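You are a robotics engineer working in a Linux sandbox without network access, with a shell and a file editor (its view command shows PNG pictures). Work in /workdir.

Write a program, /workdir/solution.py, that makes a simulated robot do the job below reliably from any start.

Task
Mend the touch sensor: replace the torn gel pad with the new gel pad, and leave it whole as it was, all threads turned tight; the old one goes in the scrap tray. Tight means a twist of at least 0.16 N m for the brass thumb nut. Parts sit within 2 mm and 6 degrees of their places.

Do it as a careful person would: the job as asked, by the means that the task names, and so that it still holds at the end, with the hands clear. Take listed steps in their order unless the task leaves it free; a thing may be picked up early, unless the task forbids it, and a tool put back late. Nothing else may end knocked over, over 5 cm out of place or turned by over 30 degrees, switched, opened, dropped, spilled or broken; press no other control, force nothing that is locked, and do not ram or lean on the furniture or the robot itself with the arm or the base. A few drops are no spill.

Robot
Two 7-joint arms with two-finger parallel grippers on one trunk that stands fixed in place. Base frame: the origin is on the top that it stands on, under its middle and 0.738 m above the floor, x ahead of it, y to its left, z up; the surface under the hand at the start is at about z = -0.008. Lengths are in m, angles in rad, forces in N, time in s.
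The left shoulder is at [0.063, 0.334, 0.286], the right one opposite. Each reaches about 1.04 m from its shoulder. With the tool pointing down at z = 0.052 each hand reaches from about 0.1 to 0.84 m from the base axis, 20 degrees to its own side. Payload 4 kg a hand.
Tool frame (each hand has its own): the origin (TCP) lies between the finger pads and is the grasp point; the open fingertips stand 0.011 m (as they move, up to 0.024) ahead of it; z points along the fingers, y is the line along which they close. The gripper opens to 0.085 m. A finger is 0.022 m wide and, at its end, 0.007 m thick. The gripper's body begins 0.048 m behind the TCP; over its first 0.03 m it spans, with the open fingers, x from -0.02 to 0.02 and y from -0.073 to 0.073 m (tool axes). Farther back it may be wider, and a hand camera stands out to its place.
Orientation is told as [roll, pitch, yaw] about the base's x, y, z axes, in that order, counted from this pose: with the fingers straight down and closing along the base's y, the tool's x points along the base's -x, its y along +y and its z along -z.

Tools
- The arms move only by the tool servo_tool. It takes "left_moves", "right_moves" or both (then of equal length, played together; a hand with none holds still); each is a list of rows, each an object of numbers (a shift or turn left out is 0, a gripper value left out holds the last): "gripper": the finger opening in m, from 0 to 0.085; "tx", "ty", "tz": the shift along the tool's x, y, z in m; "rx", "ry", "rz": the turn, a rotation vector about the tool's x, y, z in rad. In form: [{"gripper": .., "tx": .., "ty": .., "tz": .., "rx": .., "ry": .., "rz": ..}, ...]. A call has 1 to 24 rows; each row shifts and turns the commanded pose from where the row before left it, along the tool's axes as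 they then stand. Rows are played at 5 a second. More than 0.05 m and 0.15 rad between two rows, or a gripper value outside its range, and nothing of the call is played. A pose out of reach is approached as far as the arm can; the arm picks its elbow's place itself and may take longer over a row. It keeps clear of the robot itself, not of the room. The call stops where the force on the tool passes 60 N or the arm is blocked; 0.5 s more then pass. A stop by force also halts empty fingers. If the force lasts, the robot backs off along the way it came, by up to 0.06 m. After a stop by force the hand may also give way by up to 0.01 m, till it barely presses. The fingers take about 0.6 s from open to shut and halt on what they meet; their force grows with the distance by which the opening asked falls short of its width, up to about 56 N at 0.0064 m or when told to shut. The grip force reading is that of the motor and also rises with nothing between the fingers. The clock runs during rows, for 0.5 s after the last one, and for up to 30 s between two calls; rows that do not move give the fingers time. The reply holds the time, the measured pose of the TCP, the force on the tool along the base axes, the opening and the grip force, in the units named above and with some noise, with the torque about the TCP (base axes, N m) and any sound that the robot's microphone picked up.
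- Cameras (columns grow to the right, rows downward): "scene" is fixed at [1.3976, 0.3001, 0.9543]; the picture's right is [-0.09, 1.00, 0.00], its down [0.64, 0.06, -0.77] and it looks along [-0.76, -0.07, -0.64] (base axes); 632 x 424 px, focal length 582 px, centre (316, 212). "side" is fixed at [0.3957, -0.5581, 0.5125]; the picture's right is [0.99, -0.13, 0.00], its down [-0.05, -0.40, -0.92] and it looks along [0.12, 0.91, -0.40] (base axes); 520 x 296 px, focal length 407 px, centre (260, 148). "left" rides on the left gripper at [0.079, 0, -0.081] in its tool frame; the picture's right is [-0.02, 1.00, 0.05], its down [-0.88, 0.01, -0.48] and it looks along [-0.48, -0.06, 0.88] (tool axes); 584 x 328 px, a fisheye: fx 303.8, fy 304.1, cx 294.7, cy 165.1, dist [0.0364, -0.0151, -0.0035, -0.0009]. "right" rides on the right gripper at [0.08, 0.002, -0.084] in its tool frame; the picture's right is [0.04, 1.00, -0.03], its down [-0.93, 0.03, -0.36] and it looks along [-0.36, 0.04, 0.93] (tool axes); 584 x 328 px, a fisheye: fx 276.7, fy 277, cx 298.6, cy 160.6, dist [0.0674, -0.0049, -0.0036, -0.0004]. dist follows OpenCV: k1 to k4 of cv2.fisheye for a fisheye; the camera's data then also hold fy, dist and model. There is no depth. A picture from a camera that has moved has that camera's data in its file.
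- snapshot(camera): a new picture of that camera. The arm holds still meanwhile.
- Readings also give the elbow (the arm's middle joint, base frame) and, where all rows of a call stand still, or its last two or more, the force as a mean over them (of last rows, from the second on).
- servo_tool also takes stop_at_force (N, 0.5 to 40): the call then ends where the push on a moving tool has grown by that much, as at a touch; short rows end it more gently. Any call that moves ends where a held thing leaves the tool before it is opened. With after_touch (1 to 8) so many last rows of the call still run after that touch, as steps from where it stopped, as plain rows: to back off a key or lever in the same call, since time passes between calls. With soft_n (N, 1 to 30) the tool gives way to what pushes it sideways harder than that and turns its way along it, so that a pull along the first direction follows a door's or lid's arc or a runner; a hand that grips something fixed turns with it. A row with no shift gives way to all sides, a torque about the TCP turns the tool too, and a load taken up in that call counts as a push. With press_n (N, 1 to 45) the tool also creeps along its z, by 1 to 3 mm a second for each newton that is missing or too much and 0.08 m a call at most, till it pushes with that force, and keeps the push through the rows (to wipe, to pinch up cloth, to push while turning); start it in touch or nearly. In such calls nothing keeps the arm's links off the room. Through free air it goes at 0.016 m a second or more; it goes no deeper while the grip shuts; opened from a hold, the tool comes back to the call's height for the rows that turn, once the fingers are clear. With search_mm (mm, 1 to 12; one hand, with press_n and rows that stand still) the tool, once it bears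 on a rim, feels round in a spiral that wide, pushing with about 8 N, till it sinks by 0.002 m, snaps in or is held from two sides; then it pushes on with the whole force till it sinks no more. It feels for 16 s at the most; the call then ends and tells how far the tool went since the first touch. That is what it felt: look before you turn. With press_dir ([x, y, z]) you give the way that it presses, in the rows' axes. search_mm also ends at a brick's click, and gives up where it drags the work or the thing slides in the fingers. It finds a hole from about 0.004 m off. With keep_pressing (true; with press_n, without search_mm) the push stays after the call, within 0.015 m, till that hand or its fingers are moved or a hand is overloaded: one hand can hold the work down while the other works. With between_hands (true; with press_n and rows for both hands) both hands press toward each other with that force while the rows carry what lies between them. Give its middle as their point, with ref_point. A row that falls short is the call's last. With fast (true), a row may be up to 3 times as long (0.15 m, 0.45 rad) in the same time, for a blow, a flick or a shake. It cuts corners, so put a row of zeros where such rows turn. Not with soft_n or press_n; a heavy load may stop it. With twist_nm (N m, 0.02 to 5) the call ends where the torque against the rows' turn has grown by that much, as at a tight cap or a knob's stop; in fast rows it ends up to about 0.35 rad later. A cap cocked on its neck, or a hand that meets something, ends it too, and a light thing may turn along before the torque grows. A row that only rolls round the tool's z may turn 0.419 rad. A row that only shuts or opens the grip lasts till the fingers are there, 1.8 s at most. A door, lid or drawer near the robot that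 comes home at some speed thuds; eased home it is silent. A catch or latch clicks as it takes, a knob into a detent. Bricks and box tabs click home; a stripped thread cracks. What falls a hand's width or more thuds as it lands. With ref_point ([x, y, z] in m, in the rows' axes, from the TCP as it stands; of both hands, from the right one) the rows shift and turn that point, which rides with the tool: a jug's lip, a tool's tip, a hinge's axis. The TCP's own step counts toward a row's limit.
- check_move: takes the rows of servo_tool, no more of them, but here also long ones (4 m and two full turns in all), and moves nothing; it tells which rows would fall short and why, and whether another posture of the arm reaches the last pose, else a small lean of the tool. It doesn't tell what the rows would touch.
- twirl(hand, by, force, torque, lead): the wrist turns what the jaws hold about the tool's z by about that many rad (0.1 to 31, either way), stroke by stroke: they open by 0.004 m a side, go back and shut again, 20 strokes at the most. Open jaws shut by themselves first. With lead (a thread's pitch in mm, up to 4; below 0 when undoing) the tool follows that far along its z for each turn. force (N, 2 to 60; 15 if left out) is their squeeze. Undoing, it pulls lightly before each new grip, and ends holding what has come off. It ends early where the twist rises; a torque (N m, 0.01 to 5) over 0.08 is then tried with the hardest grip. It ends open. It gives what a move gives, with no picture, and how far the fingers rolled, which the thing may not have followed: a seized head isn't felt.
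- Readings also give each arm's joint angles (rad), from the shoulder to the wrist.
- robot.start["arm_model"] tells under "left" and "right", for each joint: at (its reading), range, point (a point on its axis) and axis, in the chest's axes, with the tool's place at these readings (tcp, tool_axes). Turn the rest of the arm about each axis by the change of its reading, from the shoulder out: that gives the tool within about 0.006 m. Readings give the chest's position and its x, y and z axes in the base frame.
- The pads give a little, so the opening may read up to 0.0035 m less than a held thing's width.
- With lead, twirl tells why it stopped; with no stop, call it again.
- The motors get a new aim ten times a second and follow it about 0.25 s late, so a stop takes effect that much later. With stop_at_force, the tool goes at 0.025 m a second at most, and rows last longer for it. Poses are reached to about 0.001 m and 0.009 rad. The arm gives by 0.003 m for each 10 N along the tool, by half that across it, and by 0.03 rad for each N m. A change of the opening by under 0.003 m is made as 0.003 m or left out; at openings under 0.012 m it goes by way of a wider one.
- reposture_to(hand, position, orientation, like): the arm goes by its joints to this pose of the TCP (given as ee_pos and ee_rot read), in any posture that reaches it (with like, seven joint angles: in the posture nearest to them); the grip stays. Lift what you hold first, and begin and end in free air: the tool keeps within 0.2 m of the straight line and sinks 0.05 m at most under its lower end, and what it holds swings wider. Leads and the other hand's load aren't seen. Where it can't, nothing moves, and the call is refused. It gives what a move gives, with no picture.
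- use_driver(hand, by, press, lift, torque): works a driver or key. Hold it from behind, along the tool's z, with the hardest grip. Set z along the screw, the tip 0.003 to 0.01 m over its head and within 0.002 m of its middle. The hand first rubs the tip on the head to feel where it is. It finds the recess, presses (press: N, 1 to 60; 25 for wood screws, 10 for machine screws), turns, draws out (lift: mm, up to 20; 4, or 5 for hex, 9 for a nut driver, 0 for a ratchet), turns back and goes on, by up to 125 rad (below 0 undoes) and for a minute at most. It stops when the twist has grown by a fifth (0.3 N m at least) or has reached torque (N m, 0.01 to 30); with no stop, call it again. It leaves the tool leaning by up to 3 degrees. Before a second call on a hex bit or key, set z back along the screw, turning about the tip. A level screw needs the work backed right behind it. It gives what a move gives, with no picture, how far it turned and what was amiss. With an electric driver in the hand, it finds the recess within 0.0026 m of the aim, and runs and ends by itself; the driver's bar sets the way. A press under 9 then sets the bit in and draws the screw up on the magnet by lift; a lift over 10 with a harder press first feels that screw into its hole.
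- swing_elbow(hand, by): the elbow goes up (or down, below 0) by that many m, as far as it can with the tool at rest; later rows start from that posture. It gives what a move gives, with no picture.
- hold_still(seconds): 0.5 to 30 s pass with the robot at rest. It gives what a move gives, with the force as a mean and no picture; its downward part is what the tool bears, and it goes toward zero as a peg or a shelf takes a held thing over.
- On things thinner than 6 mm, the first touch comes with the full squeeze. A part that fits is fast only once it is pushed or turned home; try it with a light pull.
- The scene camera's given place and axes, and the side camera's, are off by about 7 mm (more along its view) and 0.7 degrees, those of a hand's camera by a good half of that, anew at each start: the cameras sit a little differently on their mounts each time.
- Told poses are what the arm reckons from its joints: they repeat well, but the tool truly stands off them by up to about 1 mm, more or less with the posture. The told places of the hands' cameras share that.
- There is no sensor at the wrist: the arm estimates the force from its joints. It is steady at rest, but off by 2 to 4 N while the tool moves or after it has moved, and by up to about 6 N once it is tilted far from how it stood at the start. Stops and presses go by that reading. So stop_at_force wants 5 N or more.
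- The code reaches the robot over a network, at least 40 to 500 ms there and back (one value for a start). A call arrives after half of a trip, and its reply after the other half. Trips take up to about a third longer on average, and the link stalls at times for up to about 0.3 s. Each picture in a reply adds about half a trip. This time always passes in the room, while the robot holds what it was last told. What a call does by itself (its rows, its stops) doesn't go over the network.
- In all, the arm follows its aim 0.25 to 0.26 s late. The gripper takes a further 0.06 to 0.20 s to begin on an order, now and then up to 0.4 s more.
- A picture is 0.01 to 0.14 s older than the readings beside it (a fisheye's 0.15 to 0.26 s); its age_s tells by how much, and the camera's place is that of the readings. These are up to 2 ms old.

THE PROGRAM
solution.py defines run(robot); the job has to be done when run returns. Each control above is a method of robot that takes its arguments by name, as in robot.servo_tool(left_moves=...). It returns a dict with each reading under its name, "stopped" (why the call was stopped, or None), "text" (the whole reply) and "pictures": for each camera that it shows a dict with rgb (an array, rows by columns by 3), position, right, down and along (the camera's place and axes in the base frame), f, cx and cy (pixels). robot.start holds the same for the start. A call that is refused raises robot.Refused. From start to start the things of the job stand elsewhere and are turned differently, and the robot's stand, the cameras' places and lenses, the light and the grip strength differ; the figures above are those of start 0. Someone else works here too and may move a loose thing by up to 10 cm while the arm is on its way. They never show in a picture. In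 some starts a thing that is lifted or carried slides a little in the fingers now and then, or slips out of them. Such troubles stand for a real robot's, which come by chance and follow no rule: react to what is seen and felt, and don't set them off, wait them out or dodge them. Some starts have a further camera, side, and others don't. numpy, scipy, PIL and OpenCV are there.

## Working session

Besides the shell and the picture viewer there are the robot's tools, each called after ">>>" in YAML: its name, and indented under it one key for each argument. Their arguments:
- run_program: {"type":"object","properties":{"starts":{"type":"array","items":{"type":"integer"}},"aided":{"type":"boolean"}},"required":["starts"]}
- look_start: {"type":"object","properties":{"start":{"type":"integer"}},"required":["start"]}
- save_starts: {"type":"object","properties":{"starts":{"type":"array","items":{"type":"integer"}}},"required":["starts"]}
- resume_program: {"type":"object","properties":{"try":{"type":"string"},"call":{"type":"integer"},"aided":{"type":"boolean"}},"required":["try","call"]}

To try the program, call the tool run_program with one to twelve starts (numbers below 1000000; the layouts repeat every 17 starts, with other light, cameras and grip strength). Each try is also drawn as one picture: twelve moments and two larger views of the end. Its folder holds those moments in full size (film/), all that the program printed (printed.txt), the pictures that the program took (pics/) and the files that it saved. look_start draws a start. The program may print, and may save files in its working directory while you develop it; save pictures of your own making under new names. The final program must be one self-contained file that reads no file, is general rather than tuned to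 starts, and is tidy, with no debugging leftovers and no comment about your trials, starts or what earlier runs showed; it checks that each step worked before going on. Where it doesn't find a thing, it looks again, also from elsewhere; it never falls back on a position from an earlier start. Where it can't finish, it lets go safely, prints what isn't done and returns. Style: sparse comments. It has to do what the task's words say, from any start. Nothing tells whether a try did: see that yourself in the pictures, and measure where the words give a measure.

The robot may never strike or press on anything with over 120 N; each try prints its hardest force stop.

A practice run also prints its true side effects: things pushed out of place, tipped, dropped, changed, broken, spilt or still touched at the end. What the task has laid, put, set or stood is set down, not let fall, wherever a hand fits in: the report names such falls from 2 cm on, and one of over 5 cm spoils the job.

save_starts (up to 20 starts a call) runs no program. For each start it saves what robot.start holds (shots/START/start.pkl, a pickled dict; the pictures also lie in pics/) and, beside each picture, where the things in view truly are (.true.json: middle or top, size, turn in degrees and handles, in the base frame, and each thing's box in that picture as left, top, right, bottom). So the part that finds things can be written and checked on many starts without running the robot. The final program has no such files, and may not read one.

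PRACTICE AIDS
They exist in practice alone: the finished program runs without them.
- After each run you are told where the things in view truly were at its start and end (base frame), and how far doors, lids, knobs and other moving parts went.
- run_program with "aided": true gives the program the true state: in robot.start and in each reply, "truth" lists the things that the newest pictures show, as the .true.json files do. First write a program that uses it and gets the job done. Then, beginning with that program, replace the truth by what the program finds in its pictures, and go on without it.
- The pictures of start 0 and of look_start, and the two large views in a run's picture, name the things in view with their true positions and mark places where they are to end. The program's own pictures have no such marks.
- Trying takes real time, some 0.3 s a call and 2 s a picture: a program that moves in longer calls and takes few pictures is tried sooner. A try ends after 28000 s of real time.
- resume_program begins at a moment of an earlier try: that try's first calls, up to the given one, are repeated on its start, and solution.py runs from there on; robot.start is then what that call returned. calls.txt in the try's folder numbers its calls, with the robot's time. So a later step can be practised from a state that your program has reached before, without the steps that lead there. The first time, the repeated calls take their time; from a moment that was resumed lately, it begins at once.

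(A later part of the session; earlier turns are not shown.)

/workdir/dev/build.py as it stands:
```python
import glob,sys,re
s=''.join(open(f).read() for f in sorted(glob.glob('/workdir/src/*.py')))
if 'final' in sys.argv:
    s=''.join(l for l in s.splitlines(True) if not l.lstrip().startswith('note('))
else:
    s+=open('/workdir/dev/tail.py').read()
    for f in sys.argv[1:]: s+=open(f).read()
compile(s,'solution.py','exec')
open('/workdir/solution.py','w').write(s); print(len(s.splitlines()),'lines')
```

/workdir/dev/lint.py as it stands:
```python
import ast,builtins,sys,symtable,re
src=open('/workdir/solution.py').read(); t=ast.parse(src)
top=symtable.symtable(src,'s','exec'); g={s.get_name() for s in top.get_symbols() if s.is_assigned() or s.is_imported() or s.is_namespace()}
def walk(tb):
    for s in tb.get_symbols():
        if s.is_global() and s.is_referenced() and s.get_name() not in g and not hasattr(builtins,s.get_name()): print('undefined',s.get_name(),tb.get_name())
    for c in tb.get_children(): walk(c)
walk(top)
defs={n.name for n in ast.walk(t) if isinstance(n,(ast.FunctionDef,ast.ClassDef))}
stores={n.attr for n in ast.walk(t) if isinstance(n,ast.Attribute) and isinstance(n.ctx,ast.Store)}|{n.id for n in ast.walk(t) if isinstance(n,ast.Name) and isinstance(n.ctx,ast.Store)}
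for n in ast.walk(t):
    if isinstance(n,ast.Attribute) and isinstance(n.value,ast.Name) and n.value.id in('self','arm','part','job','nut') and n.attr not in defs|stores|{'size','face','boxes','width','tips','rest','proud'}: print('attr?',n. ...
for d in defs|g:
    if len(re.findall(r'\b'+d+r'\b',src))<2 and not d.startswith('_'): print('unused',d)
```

```bash
cd /workdir && python3 dev/build.py final && python3 dev/lint.py; awk 'length>120' solution.py | head; wc -l solution.py; diff <(cat /tmp/final_026.py) solution.py | head -400
```

```text
1736 lines
unused run
1736 solution.py
5c5
< from contextlib import suppress
---
> from contextlib import contextmanager, suppress
296a297,300
>     def rims(z, side):
>         return (rectangle(50.2, 26.2, z + 0.2 * side, 4, side) + rectangle(half_x, half_y, z, side=side, hole=True)
>                 + circle(3.3, z, STUD_X, side=side, hole=True) + circle(3.3, z, -STUD_X, side=side, hole=True))
> 
299,301c303,304
<         colour=colour, size=(100, 52, thickness), tips=1.3, seat=seat, proud=6.5, tilts=(0.22, 0.6, 1.0),
<         edges=rectangle(50.2, 26.2, thickness + 0.2, 4) + rectangle(half_x, half_y, thickness, hole=True)
<         + circle(3.3, thickness, 40, hole=True) + circle(3.3, thickness, -40, hole=True),
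---
>         colour=colour, size=(100, 52, thickness), tips=1.3, seat=seat, proud=6.5,
>         tilts=(0.22, 0.55, 0.8, 1.05, 1.3, np.pi / 2), edges=rims(thickness, 1) + rims(0, -1),
306c309,310
<         + [(s * end, 0, 90, 50 - half_x, 7) for s in (-1, 1)] + [(0, s * bar, 0, 26 - half_y, 7) for s in (-1, 1)])
---
>         + [(s * end, 0, 90, 50 - half_x, 7) for s in (-1, 1)] + [(0, s * bar, 0, 26 - half_y, 7) for s in (-1, 1)],
>         pivots=[(place, "z", thickness, 0) for place in mirrored((40, 19, thickness / 2), (12, 19, thickness / 2))])
312c316
< #   tilts: how it may lie after a fall             pivots: grips for righting it, with their place in full
---
> #   tilts: how it may lie after a fall             pivots: grips for righting it: place, closing axis, width, cost
329,331c333,335
<         pivots=[((0, 0, 64), 0, 16, 0), ((0, 0, 64), 90, 50, 0)]
<         + [(place, 90, 3, 6) for place in mirrored((57.7, 10, 9))]
<         + [(place, 0, 3, 6) for place in mirrored((15, 33.8, 9))]),
---
>         pivots=[((0, 0, 64), "y", 16, 0), ((0, 0, 64), "x", 50, 0)]
>         + [(place, "x", 3, 6) for place in mirrored((57.7, 10, 9))]
>         + [(place, "y", 3, 6) for place in mirrored((15, 33.8, 9))]),
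339c343
<         grips=[(0, 0, 0, 22, 0)], pivots=[((0, 0, 9.5), 0, 22, 0)]),
---
>         grips=[(0, 0, 0, 22, 0)], pivots=[((0, 0, 9.5), "y", 22, 0), ((0, 0, 9.5), "z", 15, 0)]),
348c352
<         grips=[(0, 0, 0, 34, 0), (0, 0, 90, 44, 4)], pivots=[((0, 0, 6), 0, 34, 0), ((0, 0, 6), 90, 44, 4)]),
---
>         grips=[(0, 0, 0, 34, 0), (0, 0, 90, 44, 4)], pivots=[((0, 0, 6), "y", 34, 0), ((0, 0, 6), "x", 44, 4)]),
356c360
<         self.colour = self.drawing["colour"]
---
>         self.colour, self.small, self.thin = self.drawing["colour"], kind in ("nut", "pad"), kind in ("plate", "ring")
389c393
<         return "pivots" in self.drawing and tilt_of(self.pose) > 0.8
---
>         return tilt_of(self.pose) > 0.8
393a398,404
>     def lit_face(self, pose):
>         """Points that show its colour: on the top, or on the upper rim of a thin part that stands steeply."""
>         points, up = self.face, pose[2, :3]
>         if self.thin and abs(up[2]) < 0.45:
>             points = self.points[(self.walls @ up > 0.6) & (self.points @ up > 0.015)] * [1, 1, 0] + self.middle
>         return apply(pose, points)
> 
408,411c419,420
<         unit, pivots = self.scale * MM, [(*pivot, 0) for pivot in self.drawing["pivots"]]
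<         if self.kind == "nut":
<             pivots += [(pivots[0][0], 0, self.drawing["size"][2], 0, side * np.pi / 2) for side in (-1, 1)]
<         depths = [6 * MM] if self.kind == "hood" else np.linspace(6 * MM, 0.01 - self.size[0] / 3, 3)
---
>         unit, headings = self.scale * MM, {"x": (np.pi / 2, 0), "y": (0, 0), "z": (0, np.pi / 2)}
>         depths = np.linspace(6 * MM, 0.01 - self.size[0] / 3, 3) if self.small else [6 * MM]
413,416c422,425
<         for place, heading, width, cost, slant in pivots:
<             gap = width * unit + PLAY
<             for back, lean, depth in itertools.product((0, 180), all_round(24), depths):
<                 tips = tool(np.array(place) * unit, np.radians(heading + back), lean, slant) @ frame(UP * depth)
---
>         for place, axis, width, cost in self.drawing["pivots"]:
>             gap, (heading, slant) = width * unit + PLAY, headings[axis]
>             for back, lean, depth in itertools.product(all_round(2), all_round(24), depths):
>                 tips = tool(np.array(place) * unit, heading, lean, slant) @ level(UP * depth, back)
423,424c432,435
<         shifts = (0, 5 * MM, -5 * MM) if self.kind in ("nut", "pad") and not to_turn else [0]
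<         grips = self.righting_grips() if self.toppled else self.upright_grips(to_turn)
---
>         shifts = (0, 5 * MM, -5 * MM) if self.small and not to_turn else [0]
>         grips = list(self.righting_grips()) if self.toppled else []
>         if self.thin or not self.toppled:
>             grips += self.upright_grips(to_turn)
436c447
<     """The edge samples that the part itself does not hide."""
---
>     """The edge samples that the part itself does not hide; of a thin one that lies flat, only the upper ones."""
440a452,453
>     if part.thin and tilt_of(pose) < 0.5:
>         shown &= part.caps[:, 2] > 0
629c642,643
<         if len(index) < 12:
---
>         edge_on = part.thin and abs(R[:, 2] @ (centre - view.eye)) < 0.35 * norm(centre - view.eye)
>         if len(index) < 12 or edge_on:
653c667
<     points = apply(pose, part.face)
---
>     points = part.lit_face(pose)
765a780
>         self.dropped = "left the tool" in self.stopped
852a868
>             self.check_aim(2 if touch else 1)
854c870,872
<                 self.check_aim()
---
>                 # Rows add to the commanded pose, which the readings only scatter around.
>                 self.readings += 1
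>                 self.aim = between(self.aim, self.pose, 1 / min(self.readings, 12))
857c875
<     def check_aim(self):
---
>     def check_aim(self, slack):
859c877
<         if self.readings and (norm(miss[:3, 3]) > 4 * MM or norm(turn_of(miss)) > 0.028):
---
>         if self.readings and max(norm(miss[:3, 3]) / (4 * MM), norm(turn_of(miss)) / 0.028) > slack:
862,864d879
<         # Rows add to the commanded pose, which the readings only scatter around.
<         self.readings += 1
<         self.aim = between(self.aim, self.pose, 1 / min(self.readings, 12))
888c903
<         if "left the tool" in self.stopped:
---
>         if self.dropped:
944c959
<         self.sights, self.shunned = [], []
---
>         self.sights, self.shunned, self.barred = [], [], []
991c1006,1009
<             return np.inf if (points[:, 2] < below - MM).any() or margin and risk else 20 * np.ceil(risk / 0.015)
---
>             stops = sum(apart(pose, T) < 0.04 and turn_between(pose, T) < 0.35 for T in self.barred)
>             if (points[:, 2] < below - MM).any() or risk > (0 if margin else 0.06) or stops > 1:
>                 return np.inf
>             return 20 * np.ceil(risk / 0.015) + 300 * stops
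1003a1022,1031
>     @contextmanager
>     def heading_for(self, goal):
>         """Remember a pose that the arm is kept from reaching."""
>         try:
>             yield
>         except Trouble:
>             if not self.arm.dropped:
>                 self.barred.append(goal)
>             raise
> 
1005,1017c1033,1046
<         arm = self.arm
<         way = self.route(goal, gap or arm.gap)[:-1]
<         while len(way) > 2 and abs(arm.twist(goal) - arm.twist(arm.aim)) + 4 * apart(goal, arm.aim) > 1:
<             arm.move(*way[:8], gap=gap)
<             arm.raise_elbow()
<             way = way[8:] or way[-1:]
<         lowest = self.moving_points([goal], gap or arm.gap)[:, 2].min()
<         wary = min(max(self.risk(goal, gap or arm.gap), TALLEST_LOOSE - lowest), way[-1][2, 3] - goal[2, 3])
<         arm.move(*way, raised(goal, wary), gap=gap, rest=2)
<         if lean_of(goal) > 0.7:
<             arm.raise_elbow(0.5)
<         if wary > MM and arm.move(goal, step=5 * MM, rest=2, touch=10):
<             raise self.bumped()
---
>         arm, width = self.arm, gap or self.arm.gap
>         way = self.route(goal, width)[:-1]
>         lowest = self.moving_points([goal], width)[:, 2].min()
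>         wary = min(max(self.risk(goal, width), TALLEST_LOOSE - lowest), way[-1][2, 3] - goal[2, 3])
>         with self.heading_for(goal):
>             while len(way) > 2 and abs(arm.twist(goal) - arm.twist(arm.aim)) + 4 * apart(goal, arm.aim) > 1:
>                 arm.move(*way[:8], gap=gap)
>                 arm.raise_elbow()
>                 way = way[8:] or way[-1:]
>             arm.move(*way, raised(goal, wary), gap=gap, rest=2)
>             if lean_of(goal) > 0.7:
>                 arm.raise_elbow(0.5)
>             if wary > MM and arm.move(goal, step=5 * MM, rest=2, touch=10):
>                 raise self.bumped()
1207c1236
<     def fallen(self, view, part, pixel, heights):
---
>     def fallen(self, view, part, pixel, heights, radius=0.035):
1214,1215c1243,1244
<             found += search(view, part, view.on_plane(pixel, z + rise) - rise * UP, posture, 0.035, others, 3)
<         return cheapest(found)[:10]
---
>             found += search(view, part, view.on_plane(pixel, z + rise) - rise * UP, posture, radius, others, 3)
>         return cheapest(found)[:40 if part.thin else 10]
1245a1275
>         rough += self.fallen(view, part, view.project(self.base.pose[:3, 3] + 0.02 * UP), [self.ground], 0.12)
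1249c1279
<         return self.likeliest([view], part, poses)
---
>         return self.likeliest([view], part, [T for T in poses if looks_like(view, part, T, others)])
1267c1297
<         reaches = (12, 8, 5, 3, 2) if part is self.hood else (4, 3, 2, 2)
---
>         reaches = (4, 3, 2, 2) if part.small else (7, 5, 3, 2, 2) if part.thin else (12, 8, 5, 3, 2)
1274,1279c1304,1307
<             poses = (fit_part(views, part, T, others, free=FREE, reaches=reaches) for T in rough)
<             poses = [T for T in poses if self.could_lie(part, T) and self.right_one(view, part, T)]
<             poses = cheapest(self.likeliest(views, part, poses))
<             if not poses:
<                 return False
<         if not views:
---
>         poses = (fit_part(views, part, T, others, free=FREE, reaches=reaches) for T in rough if views)
>         poses = [T for T in poses if self.could_lie(part, T) and all(self.right_one(view, part, T) for view in views)]
>         poses = cheapest(self.likeliest(views, part, poses))
>         if not poses:
1281c1309
<         pose = self.levelled(views, part, poses[0])
---
>         pose = self.levelled(views, part, self.top_up(part, poses[0]))
1286a1315,1321
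>     def top_up(self, part, pose):
>         """Both faces of a thin part look alike. One that has tipped off the sensor has its top away from it."""
>         away = (pose - self.base.pose)[:3, 3]
>         if part.thin and pose[:3, 2] @ (UP + 0.25 * away / norm(away)) < 0:
>             return pose @ frame(2 * part.middle, (np.pi, 0, 0))
>         return pose
> 
1320c1355
<                 if len(tried) < before + 2 and sum(near) < 2 and not any(near[before:]):
---
>                 if len(tried) < before + 2 and sum(near) < 3 and not any(near[before:]):
1380c1415,1416
<         steady = [posture for posture in part.postures() if not 0.7 < tilt_of(posture) < 1.5]
---
>         tipping = 0.85 * np.arctan2(*part.size[1:])
>         steady = [posture for posture in part.postures() if not tipping < tilt_of(posture) < 1.5]
1399,1400c1435
<         as_it_was = part.kind not in ("nut", "pad")
<         return [(2.5 * turn * as_it_was, part.seat @ level((0, 0, 0), turn))
---
>         return [(0 if part.small else 2.5 * turn, part.seat @ level((0, 0, 0), turn))
1454,1455c1489,1491
<         if arm.touch_down(pose, step=5 * MM, beyond=0) and arm.pose[2, 3] > pose[2, 3] + 2 * MM:
<             raise self.bumped()
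---
>         with self.heading_for(pose):
>             if arm.touch_down(pose, step=5 * MM, beyond=0) and arm.pose[2, 3] > pose[2, 3] + 2 * MM:
>                 raise self.bumped()
1527c1563
<         if self.sag() > (3 * MM if part.kind in ("nut", "pad") else part.proud):
---
>         if self.sag() > (3 * MM if part.small else part.proud):
1624c1660
<         placed = False
---
>         placed, self.barred = False, []
```

```bash
cd /workdir && cp solution.py /tmp/final_028.py && rm -rf /tmp/src_028 && cp -r src /tmp/src_028 && sed -n 1,460p solution.py
```

```text
"""Replace the gel pad of the touch sensor."""
import heapq
import itertools
from collections import namedtuple
from contextlib import contextmanager, suppress

import cv2
import numpy as np
from scipy import ndimage
from scipy.spatial.transform import Rotation

MM = 0.001
UP = np.array([0.0, 0.0, 1.0])
FINGERS_DOWN = np.diag([-1.0, 1.0, -1.0, 1.0])
TALLEST, TALLEST_LOOSE = 0.29, 0.075
PLAY, BITE = 0.014, 0.011  # how much wider than a part the fingers open, and how much narrower they are told to shut
TIGHT = 0.26


class Trouble(Exception):
    """A step went wrong, and may be tried again."""


class Lost(Exception):
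    """The job cannot go on."""


# ---------------------------------------------------------------- geometry

def frame(position=(0, 0, 0), turn=(0, 0, 0)):
    T = np.eye(4)
    T[:3, :3] = Rotation.from_rotvec(turn).as_matrix()
    T[:3, 3] = position
    return T


def level(position, yaw=0.0):
    return frame(position, (0, 0, yaw))


def tool(position, yaw, lean=0.0, slant=0.0):
    """Fingers down, leaning about the line along which they close; that line may slant."""
    return level(position, yaw) @ frame(turn=(slant, 0, 0)) @ frame(turn=(0, lean, 0)) @ FINGERS_DOWN


def between(A, B, share):
    T = A @ frame(turn=turn_of(inv(A) @ B) * share)
    T[:3, 3] += (B - A)[:3, 3] * share
    return T


def raised(T, dz):
    return frame((0, 0, dz)) @ T


def at_height(T, z):
    return raised(T, z - T[2, 3])


def inv(T):
    return np.linalg.inv(T)


def apply(T, points):
    return np.asarray(points) @ T[:3, :3].T + T[:3, 3]


def turn_of(T):
    return Rotation.from_matrix(T[:3, :3]).as_rotvec()


def turn_between(A, B):
    return norm(turn_of(inv(A) @ B))


def yaw_of(T):
    """Heading, read off the y axis so that it holds for a pitched tool too."""
    return np.arctan2(-T[0, 1], T[1, 1])


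def tilt_of(T):
    return np.arccos(np.clip(T[2, 2], -1, 1))


def lean_of(T):
    return np.arctan2(T[2, 0], -T[2, 2])


def slant_of(T):
    return np.arcsin(np.clip(T[2, 1], -1, 1))


def all_round(count):
    return np.arange(count) * 2 * np.pi / count


def wrap(angle, period=2 * np.pi):
    return (angle + period / 2) % period - period / 2


def norm(v):
    return np.linalg.norm(v, axis=-1)


def apart(A, B):
    return norm(A[:2, 3] - B[:2, 3])


def cheapest(options):
    """The items of (cost, item) pairs, by rising cost."""
    return [item for _, item in sorted(options, key=lambda option: option[0])]


def least_cost(options):
    return min(cost for cost, _ in options)


def best_first(options, extra):
    """(cost, item) pairs by rising cost, after adding an extra cost that is reckoned only as far as needed."""
    heap = [(cost, k, False, item) for k, (cost, item) in enumerate(options) if np.isfinite(cost)]
    heapq.heapify(heap)
    while heap and np.isfinite(heap[0][0]):
        cost, k, whole, item = heapq.heappop(heap)
        if whole:
            yield cost, item
        else:
            heapq.heappush(heap, (cost + extra(item), k, True, item))


def box(half_x, half_y, z0, z1, x=0.0, y=0.0):
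    return np.array([[x - half_x, y - half_y, z0], [x + half_x, y + half_y, z1]])


def walls(half_x, half_y, z0, z1, thickness):
    half = thickness / 2
    return [b for s in (-1, 1) for b in (box(half, half_y, z0, z1, x=s * (half_x - half)),
                                         box(half_x, half, z0, z1, y=s * (half_y - half)))]


def corners(b):
    return np.array(list(itertools.product(*b.T)))


def lattice(b, step):
    axes = [np.linspace(lo, hi, int((hi - lo) / step) + 2) for lo, hi in b.T]
    return np.stack(np.meshgrid(*axes), -1).reshape(-1, 3)


def square_grid(centre, radius, cell):
    count = int(radius / cell)
    axis = np.arange(-count, count + 1) * cell
    return centre + np.stack(np.meshgrid(axis, axis, [0]), -1)[:, :, 0]


def grown(solids, margin):
    return [(T, b + np.outer([-1, 1], np.ones(3) * margin)) for T, b in solids]


def crossing(starts, ends, solid):
    """The fractions of their way at which lines enter and leave a (pose, box) solid."""
    back, b = inv(solid[0]), solid[1]
    start = apply(back, starts)
    way = apply(back, ends) - start
    way[np.abs(way) < 1e-9] = 1e-9
    t0, t1 = (b[0] - start) / way, (b[1] - start) / way
    return np.maximum(np.minimum(t0, t1).max(-1), 0), np.minimum(np.maximum(t0, t1).min(-1), 1)


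def behind(points, eye, solids):
    hidden, length = np.zeros(points.shape[:-1], bool), norm(points - eye)
    for solid in solids:
        enter, leave = crossing(eye, points, solid)
        hidden |= (leave - enter) * length > 0.3 * MM
    return hidden


def tops(points, solids):
    """The height of the highest solid over or under each point."""
    top, flat = np.full(points.shape[:-1], -1.0), points * [1, 1, 0]
    for solid in solids:
        enter, leave = crossing(flat + UP, flat - UP, solid)
        top = np.where(leave > enter, np.maximum(top, 1 - 2 * enter), top)
    return top


# ---------------------------------------------------------------- cameras

def tip_reach(gap):
    """How far the fingertips stand ahead of the TCP at this opening."""
    return 0.0112 + 0.05715 * (np.sqrt(1 - (gap / 0.1143 - 0.096) ** 2) - 0.7627)


def hand_boxes(gap):
    tip, half = tip_reach(gap), gap / 2
    boxes = [box(0.022, 0.066 + gap / 10, -0.08, -0.04)]
    for side in (-1, 1):
        boxes += [box(0.012, 0.005, tip - 0.012, tip, y=side * (half + 0.0045)),
                  box(0.013, 0.009, tip - 0.036, tip - 0.012, y=side * (half + 0.0085)),
                  box(0.02, 0.021, -0.04, tip - 0.036, y=side * (half + 0.019))]
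    return boxes


class View:
    """A picture with its camera. A hand camera shares its arm's mount correction."""

    def __init__(self, picture, arm=None):
        self.rgb = np.asarray(picture["rgb"], np.float32)
        self.told = frame(picture["position"])
        axes = np.column_stack([picture[k] for k in ("right", "down", "along")])
        self.told[:3, :3] = Rotation.from_matrix(axes).as_matrix()
        self.focal = np.array([picture["f"], picture.get("fy", picture["f"])])
        self.centre = np.array([picture["cx"], picture["cy"]])
        self.dist = picture["dist"] if picture.get("model") == "fisheye" else None
        self.fix = arm.fix if arm else np.eye(4)
        self.hand = [(arm.pose, b) for b in hand_boxes(arm.gap)] if arm else []

    @property
    def pose(self):
        return self.told @ self.fix

    @property
    def eye(self):
        return self.pose[:3, 3]

    def bend(self, angle):
        return angle * np.polyval([*self.dist[::-1], 1], angle ** 2)

    def project(self, points):
        p = apply(inv(self.pose), points)
        if self.dist is None:
            gain = 1 / np.maximum(p[..., 2], 1e-3)
        else:
            r = np.hypot(p[..., 0], p[..., 1]) + 1e-12
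            gain = self.bend(np.minimum(np.arctan2(r, p[..., 2]), 1.4)) / r
        return p[..., :2] * gain[..., None] * self.focal + self.centre

    def on_plane(self, pixel, z):
        xy = (np.asarray(pixel, float) - self.centre) / self.focal
        if self.dist is not None:
            angles = np.linspace(0, 1.4, 600)
            r = norm(xy)[..., None] + 1e-12
            xy = xy / r * np.tan(np.interp(r, self.bend(angles), angles))
        ray = np.concatenate([xy, np.ones_like(xy[..., :1])], -1) @ self.pose[:3, :3].T
        return self.eye + ray * (z - self.eye[2]) / np.minimum(ray[..., 2:], -1e-3)

    def covers(self, pixels, margin=2):
        size = np.array(self.rgb.shape[1::-1])
        return ((pixels >= margin) & (pixels <= size - 1 - margin)).all(-1)

    def sees(self, points, solids=()):
        return self.covers(self.project(points)) & ~behind(points, self.eye, [*solids, *self.hand])


def sample(image, pixels):
    return ndimage.map_coordinates(image, [pixels[..., 1], pixels[..., 0]], order=1, mode="nearest")


# ---------------------------------------------------------------- part models

def rectangle(half_x, half_y, z, corner=1.0, side=1, hole=False):
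    """Edge samples: the place, and the normals of the two faces that meet there."""
    rows = []
    for axis, sign in itertools.product((0, 1), (-1, 1)):
        across, along = (half_x, half_y)[axis], (half_y, half_x)[axis] - corner - 1
        for t in np.linspace(-along, along, int(along / 1.8) + 2):
            place, normal = [t, t, z], [0, 0, 0]
            place[axis], normal[axis] = sign * across, -sign if hole else sign
            rows.append([*place, *normal, 0, 0, side])
    return rows


def circle(radius, z, x=0.0, y=0.0, side=1, hole=False):
    out = -1 if hole else 1
    angles = all_round(32 if radius > 8 else 12)
    return [[x + radius * c, y + radius * s, z, out * c, out * s, 0, 0, 0, side]
            for c, s in zip(np.cos(angles), np.sin(angles))]


def mirrored(*places):
    return [[sx * x, sy * y, z] for x, y, z in places for sx in (-1, 1) for sy in (-1, 1)]


def uprights(x, y, *heights):
    return [[*p, np.sign(p[0]), 0, 0, 0, np.sign(p[1]), 0] for z in heights for p in mirrored((x, y, z))]


def barrel(radius, *heights):
    """Edge samples between the narrow facets of a round wall."""
    def out(angle):
        return np.array([np.cos(angle), np.sin(angle), 0])

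    return [[*radius * out(a) + z * UP, *out(a - np.pi / 24), *out(a + np.pi / 24)]
            for a in all_round(24) for z in heights]


def windowed(colour, thickness, half_x, half_y, seat):
    def rims(z, side):
        return (rectangle(50.2, 26.2, z + 0.2 * side, 4, side) + rectangle(half_x, half_y, z, side=side, hole=True)
                + circle(3.3, z, STUD_X, side=side, hole=True) + circle(3.3, z, -STUD_X, side=side, hole=True))

    end, bar = 25 + half_x / 2, 13 + half_y / 2
    return dict(
        colour=colour, size=(100, 52, thickness), tips=1.3, seat=seat, proud=6.5,
        tilts=(0.22, 0.55, 0.8, 1.05, 1.3, np.pi / 2), edges=rims(thickness, 1) + rims(0, -1),
        face=mirrored((44, 16, thickness), (30, 18, thickness), (30, 6, thickness), (18, 22, thickness)),
        boxes=[box(50 - end, 26, 0, thickness, x=s * end) for s in (-1, 1)]
        + [box(half_x, 26 - bar, 0, thickness, y=s * bar) for s in (-1, 1)],
        grips=[(0, 0, 0, 52, 0), (25, 0, 0, 52, 3), (-25, 0, 0, 52, 3)]
        + [(s * end, 0, 90, 50 - half_x, 7) for s in (-1, 1)] + [(0, s * bar, 0, 26 - half_y, 7) for s in (-1, 1)],
        pivots=[(place, "z", thickness, 0) for place in mirrored((40, 19, thickness / 2), (12, 19, thickness / 2))])


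# In mm at scale 1, from the middle of each part's foot.
#   tips: height of the fingertips in the grip     grips: x, y, heading in degrees, width, cost
#   seat: height of the foot in the whole sensor   proud: any higher over its seat, and it has caught
#   tilts: how it may lie after a fall             pivots: grips for righting it: place, closing axis, width, cost
STUD_X, STUD_TOP = 40, 81
DRAWINGS = {
    "base": dict(
        colour="pale", size=(160, 110, 57),
        edges=sum((circle(4.15, 10.9, x, y) for x, y, _ in mirrored((71.2, 46.2, 0))), rectangle(80.2, 55.4, 7.9)),
        face=mirrored((72, 25, 8), (72, 8, 8), (50, 47, 8), (20, 47, 8)),
        boxes=[box(80, 55, 0, 8), box(59.4, 35.4, 8, 47), box(56, 32, 47, 57),
               box(3, 3, 57, STUD_TOP, STUD_X), box(3, 3, 57, STUD_TOP, -STUD_X)]),
    "hood": dict(
        colour="reddish", size=(118.8, 70.8, 68), tips=50.5, seat=48, proud=7,
        tilts=(0.22, 0.6, 1.0, np.pi / 2, 2.05, 2.53, 2.95),
        edges=rectangle(59.2, 35, 48) + rectangle(59.6, 35.4, 0.3, side=-1) + uprights(59.1, 35, *range(6, 44, 4))
        + rectangle(56.2, 32.4, 0, side=-1, hole=True) + rectangle(24.5, 7.6, 67.4),
        face=mirrored((48, 24, 48), (48, 8, 48), (30, 26, 48), (48, 35, 30), (20, 35, 30)),
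        boxes=[box(59, 35, 45, 48), box(24.5, 7.6, 48, 67.4), *walls(59, 35, 0, 45, 2.6)],
        grips=[(0, 0, 0, 16, 0), (0, 0, 90, 50, 10)],
        pivots=[((0, 0, 64), "y", 16, 0), ((0, 0, 64), "x", 50, 0)]
        + [(place, "x", 3, 6) for place in mirrored((57.7, 10, 9))]
        + [(place, "y", 3, 6) for place in mirrored((15, 33.8, 9))]),
    "nut": dict(
        colour="brass", size=(22, 22, 15), tips=2, seat=74, proud=8.2, tilts=(0.35, np.pi / 2, 1.85, np.pi),
        edges=circle(10.9, 15.3) + 2 * circle(3.1, 15.2, hole=True)
        + barrel(11.2, *np.linspace(5.5, 13.5, 8)) + circle(10.9, 4, side=-1)
        + barrel(7, 1, 2, 3) + circle(7, 0, side=-1) + 2 * circle(3.1, 0, side=-1, hole=True),
        face=mirrored((7, 2.5, 11), (2.5, 7, 11)),
        boxes=[box(10.9, 1, 4, 15), box(9.5, 5.5, 4, 15), box(5.5, 9.5, 4, 15), box(5, 5, 0, 4)],
        grips=[(0, 0, 0, 22, 0)], pivots=[((0, 0, 9.5), "y", 22, 0), ((0, 0, 9.5), "z", 15, 0)]),
    "plate": windowed("metal", 8, 18.5, 13.5, 66),
    "ring": windowed("green", 9, 22.3, 17.3, 57),
    "pad": dict(
        colour="pale", size=(44, 34, 24), tips=4.8, seat=53.5, proud=1.5,
        tilts=(0.45, 0.9, np.pi / 2, 1.94, 2.35, 2.75, np.pi),
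        edges=rectangle(22.15, 17.25, 12) + rectangle(22.1, 17.1, 0, side=-1) + uprights(22.1, 17.1, 3, 5, 7, 9),
        face=mirrored((12, 8, 22), (7, 8, 22), (2, 8, 22)),
        boxes=[box(22, 17, 0, 12), box(17.5, 12.5, 12, 24)],
        grips=[(0, 0, 0, 34, 0), (0, 0, 90, 44, 4)], pivots=[((0, 0, 6), "y", 34, 0), ((0, 0, 6), "x", 44, 4)]),
}
Grasp = namedtuple("Grasp", "cost width pose")


class Part:
    def __init__(self, name, kind):
        self.name, self.kind, self.drawing = name, kind, DRAWINGS[kind]
        self.colour, self.small, self.thin = self.drawing["colour"], kind in ("nut", "pad"), kind in ("plate", "ring")
        self.pose = self.seat = None
        self.strayed = self.fastened = False
        self.missed = []
        self.resize(1.0)

    def resize(self, scale):
        self.scale = scale
        points, self.walls, self.caps = np.hsplit(np.array(self.drawing["edges"], float), 3)
        self.points, self.tangents = points * scale * MM, np.cross(self.caps, self.walls)
        self.tangents /= norm(self.tangents)[:, None]
        self.sharp = (self.walls * self.caps).sum(1) < 0.5
        for key in ("size", "face", "boxes", "tips", "proud"):
            setattr(self, key, np.array(self.drawing.get(key, 0)) * scale * MM)
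        self.middle = self.size * UP / 2
        self.body = np.vstack([lattice(b, self.size[0] / 8) for b in self.boxes])

    @property
    def seated(self):
        off = inv(self.seat) @ self.pose
        askew = 0 if self.kind == "nut" else abs(wrap(yaw_of(off), np.pi))
        return max(norm(off[:2, 3]), abs(off[2, 3])) < 1.5 * MM and max(askew, tilt_of(off)) < 0.06

    @property
    def on_stud(self):
        return self.kind == "nut" and apart(self.pose, self.seat) < 2.5 * MM and tilt_of(self.pose) < 0.3

    @property
    def flat(self):
        return tilt_of(self.pose) < 0.01

    @property
    def toppled(self):
        return tilt_of(self.pose) > 0.8

    def solids(self, pose=None):
        return [(self.pose if pose is None else pose, b) for b in self.boxes]

    def lit_face(self, pose):
        """Points that show its colour: on the top, or on the upper rim of a thin part that stands steeply."""
        points, up = self.face, pose[2, :3]
        if self.thin and abs(up[2]) < 0.45:
            points = self.points[(self.walls @ up > 0.6) & (self.points @ up > 0.015)] * [1, 1, 0] + self.middle
        return apply(pose, points)

    def postures(self):
        """Ways in which it may lie on a level spot, upright first."""
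        axes = np.eye(3)[1:2] if self.kind == "nut" else np.eye(3)[:2]
        poses = [frame(turn=axis * tilt) @ frame(-self.middle) for axis in axes for tilt in self.drawing["tilts"]]
        return [np.eye(4), *(raised(T, -apply(T, self.body)[:, 2].min()) for T in poses)]

    def upright_grips(self, to_turn):
        unit, leans = self.scale * MM, [0] if to_turn else (0, 0.2, -0.2, 0.4, -0.4, 0.6)
        for x, y, heading, width, cost in self.drawing["grips"]:
            for back, lean, rise in itertools.product((0, 180), leans, (0, 2.5 * MM)):
                place = x * unit, y * unit, self.tips + rise + 0.011 * abs(lean)
                yield cost + 1200 * rise, width * unit, tool(place, np.radians(heading + back), lean)

    def righting_grips(self):
        unit, headings = self.scale * MM, {"x": (np.pi / 2, 0), "y": (0, 0), "z": (0, np.pi / 2)}
        depths = np.linspace(6 * MM, 0.01 - self.size[0] / 3, 3) if self.small else [6 * MM]
        skin = np.vstack([lattice(b, 4 * MM) for b in self.boxes])
        for place, axis, width, cost in self.drawing["pivots"]:
            gap, (heading, slant) = width * unit + PLAY, headings[axis]
            for back, lean, depth in itertools.product(all_round(2), all_round(24), depths):
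                tips = tool(np.array(place) * unit, heading, lean, slant) @ level(UP * depth, back)
                points = apply(inv(tips), skin) + UP * tip_reach(gap)
                if not any(((points > low - MM) & (points < high + MM)).all(1).any() for low, high in hand_boxes(gap)):
                    yield cost + 100 * (6 * MM - depth), width * unit, tips

    def grasps(self, to_turn):
        """The ways to take it as it lies, with the tool's pose in its frame; only along its axis if it is to turn."""
        shifts = (0, 5 * MM, -5 * MM) if self.small and not to_turn else [0]
        grips = list(self.righting_grips()) if self.toppled else []
        if self.thin or not self.toppled:
            grips += self.upright_grips(to_turn)
        for (cost, width, tips), shift in itertools.product(grips, shifts):
            yield Grasp(cost + 800 * abs(shift), width, tips @ frame((shift, 0, -tip_reach(width))))


# ---------------------------------------------------------------- fitting the models to pictures

def colours_at(view, pixels):
    return np.stack([sample(view.rgb[..., c], pixels) for c in range(3)], -1)


def rim_seen(eye, part, pose):
    """The edge samples that the part itself does not hide; of a thin one that lies flat, only the upper ones."""
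    points = apply(pose, part.points)
    to_eye = (eye - points) @ pose[:3, :3]
    wall, cap, along = ((to_eye * axis).sum(1) / norm(to_eye) for axis in (part.walls, part.caps, part.tangents))
    shown = (wall * cap < 0) | (part.sharp & (np.minimum(wall, cap) >= 0))
    if part.thin and tilt_of(pose) < 0.5:
        shown &= part.caps[:, 2] > 0
    return np.flatnonzero(shown & (abs(along) < 0.85) & ~behind(points, eye, part.solids(pose)))


def outline(view, part, pose, others=()):
    """The edge samples that the view shows: their indices, pixels and normals."""
    index, R = rim_seen(view.eye, part, pose), pose[:3, :3]
    index = index[view.sees(apply(pose, part.points[index]), others)]
```

>>> run_program:
  starts: [177,178,179,180,181,182,183,184,185,186,187,188]

```text
start 177: the program ran to its end; ended at 1483 s after 376 calls; force stops 0; side effects: none; picture: runs/028_start177/film.png
truly, at the start (base frame, m): new gel pad middle [0.622, 0.4, 0.01], turned 143.0 degrees; dust hood middle [0.52, 0.268, 0.083], turned 52.0 degrees; scrap tray top [0.458, 0.053, 0.001], turned 71.0 degrees; leaflet middle [0.387, 0.527, 0.137], turned 61.0 degrees; scrap tray middle [0.458, 0.053, 0.011], turned 71.0 degrees
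truly, at the end (base frame, m): new gel pad middle [0.52, 0.268, 0.066], turned -128.0 degrees; dust hood middle [0.52, 0.268, 0.083], turned 52.0 degrees; torn gel pad middle [0.459, 0.052, 0.014], turned -49.0 degrees; scrap tray top [0.458, 0.053, 0.001], turned 71.0 degrees
The sensor is mended, and the torn pad is in the scrap tray.

start 178: the program ran to its end; ended at 1598 s after 430 calls; force stops 0; side effects: none; picture: runs/028_start178/film.png
truly, at the start (base frame, m): new gel pad middle [0.727, 0.504, 0.007], turned -15.0 degrees; dust hood middle [0.547, 0.422, 0.074], turned 51.0 degrees; scrap tray top [0.492, 0.221, -0.001], turned 50.0 degrees; leaflet middle [0.264, 0.556, 0.139], turned 44.0 degrees; scrap tray middle [0.492, 0.221, 0.009], turned 50.0 degrees
truly, at the end (base frame, m): new gel pad middle [0.547, 0.422, 0.058], turned 51.0 degrees; dust hood middle [0.547, 0.422, 0.074], turned 51.0 degrees; torn gel pad middle [0.491, 0.222, 0.011], turned -9.0 degrees; scrap tray top [0.492, 0.221, -0.001], turned 50.0 degrees
new gel pad: it lies badly in the fingers
clamp plate: it is not seen where it should be
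The sensor is mended, and the torn pad is in the scrap tray.

start 179: the program ran to its end; ended at 1435 s after 365 calls; force stops 0; side effects: none; picture: runs/028_start179/film.png
truly, at the start (base frame, m): new gel pad middle [0.776, 0.507, 0.002], turned -173.0 degrees; dust hood middle [0.651, 0.345, 0.067], turned 41.0 degrees; scrap tray top [0.501, 0.148, -0.006], turned 18.0 degrees; leaflet middle [0.432, 0.485, 0.126], turned 30.0 degrees; scrap tray middle [0.501, 0.148, 0.004], turned 18.0 degrees
truly, at the end (base frame, m): dust hood middle [0.651, 0.345, 0.067], turned 41.0 degrees; torn gel pad middle [0.5, 0.148, 0.006], turned -13.0 degrees; scrap tray top [0.501, 0.148, -0.006], turned 18.0 degrees
The sensor is mended, and the torn pad is in the scrap tray.

start 180: the program ran to its end; ended at 1410 s after 388 calls; force stops 0; side effects: none; picture: runs/028_start180/film.png
truly, at the start (base frame, m): new gel pad middle [0.527, 0.596, 0.008], turned 78.0 degrees; dust hood middle [0.575, 0.415, 0.083], turned 52.0 degrees; scrap tray top [0.433, 0.23, -0.001], turned 55.0 degrees; scrap tray middle [0.433, 0.23, 0.009], turned 55.0 degrees; leaflet middle [0.344, 0.618, 0.137], turned 61.0 degrees
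truly, at the end (base frame, m): new gel pad middle [0.575, 0.416, 0.065], turned 52.0 degrees; dust hood middle [0.575, 0.415, 0.083], turned 52.0 degrees; torn gel pad middle [0.434, 0.23, 0.012], turned -5.0 degrees; scrap tray top [0.433, 0.23, -0.001], turned 55.0 degrees
new gel pad: it is not seen where it should be
The sensor is mended, and the torn pad is in the scrap tray.

start 181: the program ran to its end; ended at 1228 s after 402 calls; force stops 0; side effects: none; picture: runs/028_start181/film.png
truly, at the start (base frame, m): new gel pad middle [0.274, -0.577, 0.01], turned 60.0 degrees; dust hood middle [0.336, -0.449, 0.076], turned -46.0 degrees; scrap tray top [0.196, -0.259, 0.002], turned -70.0 degrees; leaflet middle [0.546, -0.274, 0.124], turned -56.0 degrees
truly, at the end (base frame, m): new gel pad middle [0.336, -0.449, 0.061], turned -46.0 degrees; dust hood middle [0.336, -0.449, 0.076], turned -47.0 degrees; torn gel pad middle [0.197, -0.259, 0.014], turned 20.0 degrees; scrap tray top [0.196, -0.259, 0.002], turned -70.0 degrees
new gel pad: the fingers missed it
The sensor is mended, and the torn pad is in the scrap tray.

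start 182: the program ran to its end; ended at 1628 s after 404 calls; force stops 0; side effects: none; picture: runs/028_start182/film.png
truly, at the start (base frame, m): new gel pad middle [0.594, 0.457, 0.007], turned -108.0 degrees; dust hood middle [0.597, 0.287, 0.081], turned 40.0 degrees; scrap tray top [0.436, 0.18, -0.003], turned 52.0 degrees; leaflet middle [0.373, 0.511, 0.133], turned 31.0 degrees; scrap tray middle [0.436, 0.18, 0.008], turned 52.0 degrees
truly, at the end (base frame, m): new gel pad middle [0.598, 0.287, 0.064], turned -140.0 degrees; dust hood middle [0.597, 0.287, 0.081], turned 40.0 degrees; torn gel pad middle [0.437, 0.179, 0.011], turned -8.0 degrees; scrap tray top [0.436, 0.18, -0.003], turned 52.0 degrees
first thumb nut: it is not seen where it should be
The sensor is mended, and the torn pad is in the scrap tray.

start 183: the program ran to its end; ended at 1301 s after 367 calls; force stops 0; side effects: none; picture: runs/028_start183/film.png
truly, at the start (base frame, m): new gel pad middle [0.71, 0.489, 0.009], turned 81.0 degrees; dust hood middle [0.609, 0.386, 0.083], turned 45.0 degrees; scrap tray top [0.54, 0.197, 0.0], turned 37.0 degrees; leaflet middle [0.328, 0.507, 0.139], turned 30.0 degrees; scrap tray middle [0.54, 0.197, 0.011], turned 37.0 degrees
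truly, at the end (base frame, m): new gel pad middle [0.609, 0.386, 0.066], turned 45.0 degrees; dust hood middle [0.609, 0.386, 0.083], turned 45.0 degrees; torn gel pad middle [0.539, 0.197, 0.013], turned -23.0 degrees; scrap tray top [0.54, 0.197, 0.0], turned 37.0 degrees
The sensor is mended, and the torn pad is in the scrap tray.

start 184: the program ran to its end; ended at 1335 s after 370 calls; force stops 0; side effects: none; picture: runs/028_start184/film.png
truly, at the start (base frame, m): new gel pad middle [0.716, 0.314, 0.009], turned -67.0 degrees; dust hood middle [0.514, 0.247, 0.078], turned 45.0 degrees; scrap tray top [0.32, 0.104, 0.0], turned 7.0 degrees; leaflet middle [0.435, 0.506, 0.122], turned 59.0 degrees; scrap tray middle [0.32, 0.104, 0.011], turned 7.0 degrees
truly, at the end (base frame, m): new gel pad middle [0.514, 0.247, 0.062], turned 44.0 degrees; dust hood middle [0.514, 0.247, 0.078], turned 45.0 degrees; torn gel pad middle [0.319, 0.104, 0.013], turned -53.0 degrees; scrap tray top [0.32, 0.104, 0.0], turned 7.0 degrees
The sensor is mended, and the torn pad is in the scrap tray.

start 185: the program ran to its end; ended at 1638 s after 513 calls; force stops 0; side effects: none; picture: runs/028_start185/film.png
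truly, at the start (base frame, m): new gel pad middle [0.107, 0.212, 0.004], turned -75.0 degrees; dust hood middle [0.144, 0.065, 0.077], turned 96.0 degrees; scrap tray top [0.216, -0.158, -0.005], turned 95.0 degrees
truly, at the end (base frame, m): new gel pad middle [0.143, 0.065, 0.06], turned -84.0 degrees; dust hood middle [0.144, 0.065, 0.077], turned 97.0 degrees; torn gel pad middle [0.215, -0.158, 0.008], turned 35.0 degrees; scrap tray top [0.216, -0.158, -0.005], turned 95.0 degrees
new gel pad: the arm fell short
second thumb nut: the fingers missed it
The sensor is mended, and the torn pad is in the scrap tray.

start 186: the program ran to its end; ended at 1472 s after 503 calls; force stops 0; side effects: ts nut1 on the floor; picture: runs/028_start186/film.png
truly, at the start (base frame, m): new gel pad middle [0.666, 0.185, 0.009], turned -118.0 degrees; dust hood middle [0.615, 0.3, 0.076], turned 42.0 degrees; scrap tray top [0.473, 0.06, 0.001], turned -2.0 degrees; scrap tray middle [0.473, 0.06, 0.011], turned -2.0 degrees; leaflet middle [0.403, 0.456, 0.131], turned 58.0 degrees
truly, at the end (base frame, m): new gel pad middle [0.616, 0.3, 0.06], turned -138.0 degrees; light ring middle [0.615, 0.299, 0.056], turned 42.0 degrees; clamp plate middle [0.615, 0.3, 0.064], turned 42.0 degrees; brass thumb nut middle [0.644, 0.326, 0.075], turned 32.0 degrees; dust hood middle [0.481, 0.21, 0.031], turned -48.0 degrees; torn gel pad middle [0.473, 0.061, 0.013], turned -32.0 degrees; scrap tray top [0.474, 0.06, 0.001], turned -2.0 degrees; scrap tray middle [0.474, 0.06, 0.011], turned -2.0 degrees
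first thumb nut: it is not seen where it should be
Stopped: the first thumb nut was not found. Not done: fit the first thumb nut; fit the dust hood.
The hands could not be drawn back: it found no way there; nothing moved.

start 187: the program ran to its end; ended at 1526 s after 388 calls; force stops 0; side effects: none; picture: runs/028_start187/film.png
truly, at the start (base frame, m): new gel pad middle [0.598, 0.289, 0.004], turned -59.0 degrees; dust hood middle [0.498, 0.207, 0.074], turned 40.0 degrees; scrap tray top [0.275, 0.183, -0.004], turned 34.0 degrees; leaflet middle [0.444, 0.464, 0.121], turned 38.0 degrees; scrap tray middle [0.275, 0.183, 0.007], turned 34.0 degrees
truly, at the end (base frame, m): new gel pad middle [0.498, 0.207, 0.057], turned 40.0 degrees; dust hood middle [0.498, 0.207, 0.074], turned 40.0 degrees; torn gel pad middle [0.274, 0.183, 0.008], turned -26.0 degrees; scrap tray top [0.275, 0.183, -0.004], turned 34.0 degrees
The sensor is mended, and the torn pad is in the scrap tray.

start 188: the program ran to its end; ended at 1174 s after 386 calls; force stops 0; side effects: none; picture: runs/028_start188/film.png
truly, at the start (base frame, m): new gel pad middle [0.652, 0.484, 0.007], turned 101.0 degrees; dust hood middle [0.554, 0.3, 0.078], turned 48.0 degrees; scrap tray top [0.421, 0.086, -0.002], turned 47.0 degrees; leaflet middle [0.385, 0.497, 0.132], turned 57.0 degrees; scrap tray middle [0.421, 0.086, 0.008], turned 47.0 degrees
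truly, at the end (base frame, m): new gel pad middle [0.555, 0.3, 0.061], turned 48.0 degrees; dust hood middle [0.554, 0.3, 0.078], turned 48.0 degrees; torn gel pad middle [0.42, 0.087, 0.011], turned -43.0 degrees; scrap tray top [0.422, 0.085, -0.002], turned 47.0 degrees
clamp plate: stopped in row 3 (left hand): the held thing left the tool; the commanded pose is now the measured one
The sensor is mended, and the torn pad is in the scrap tray.
```

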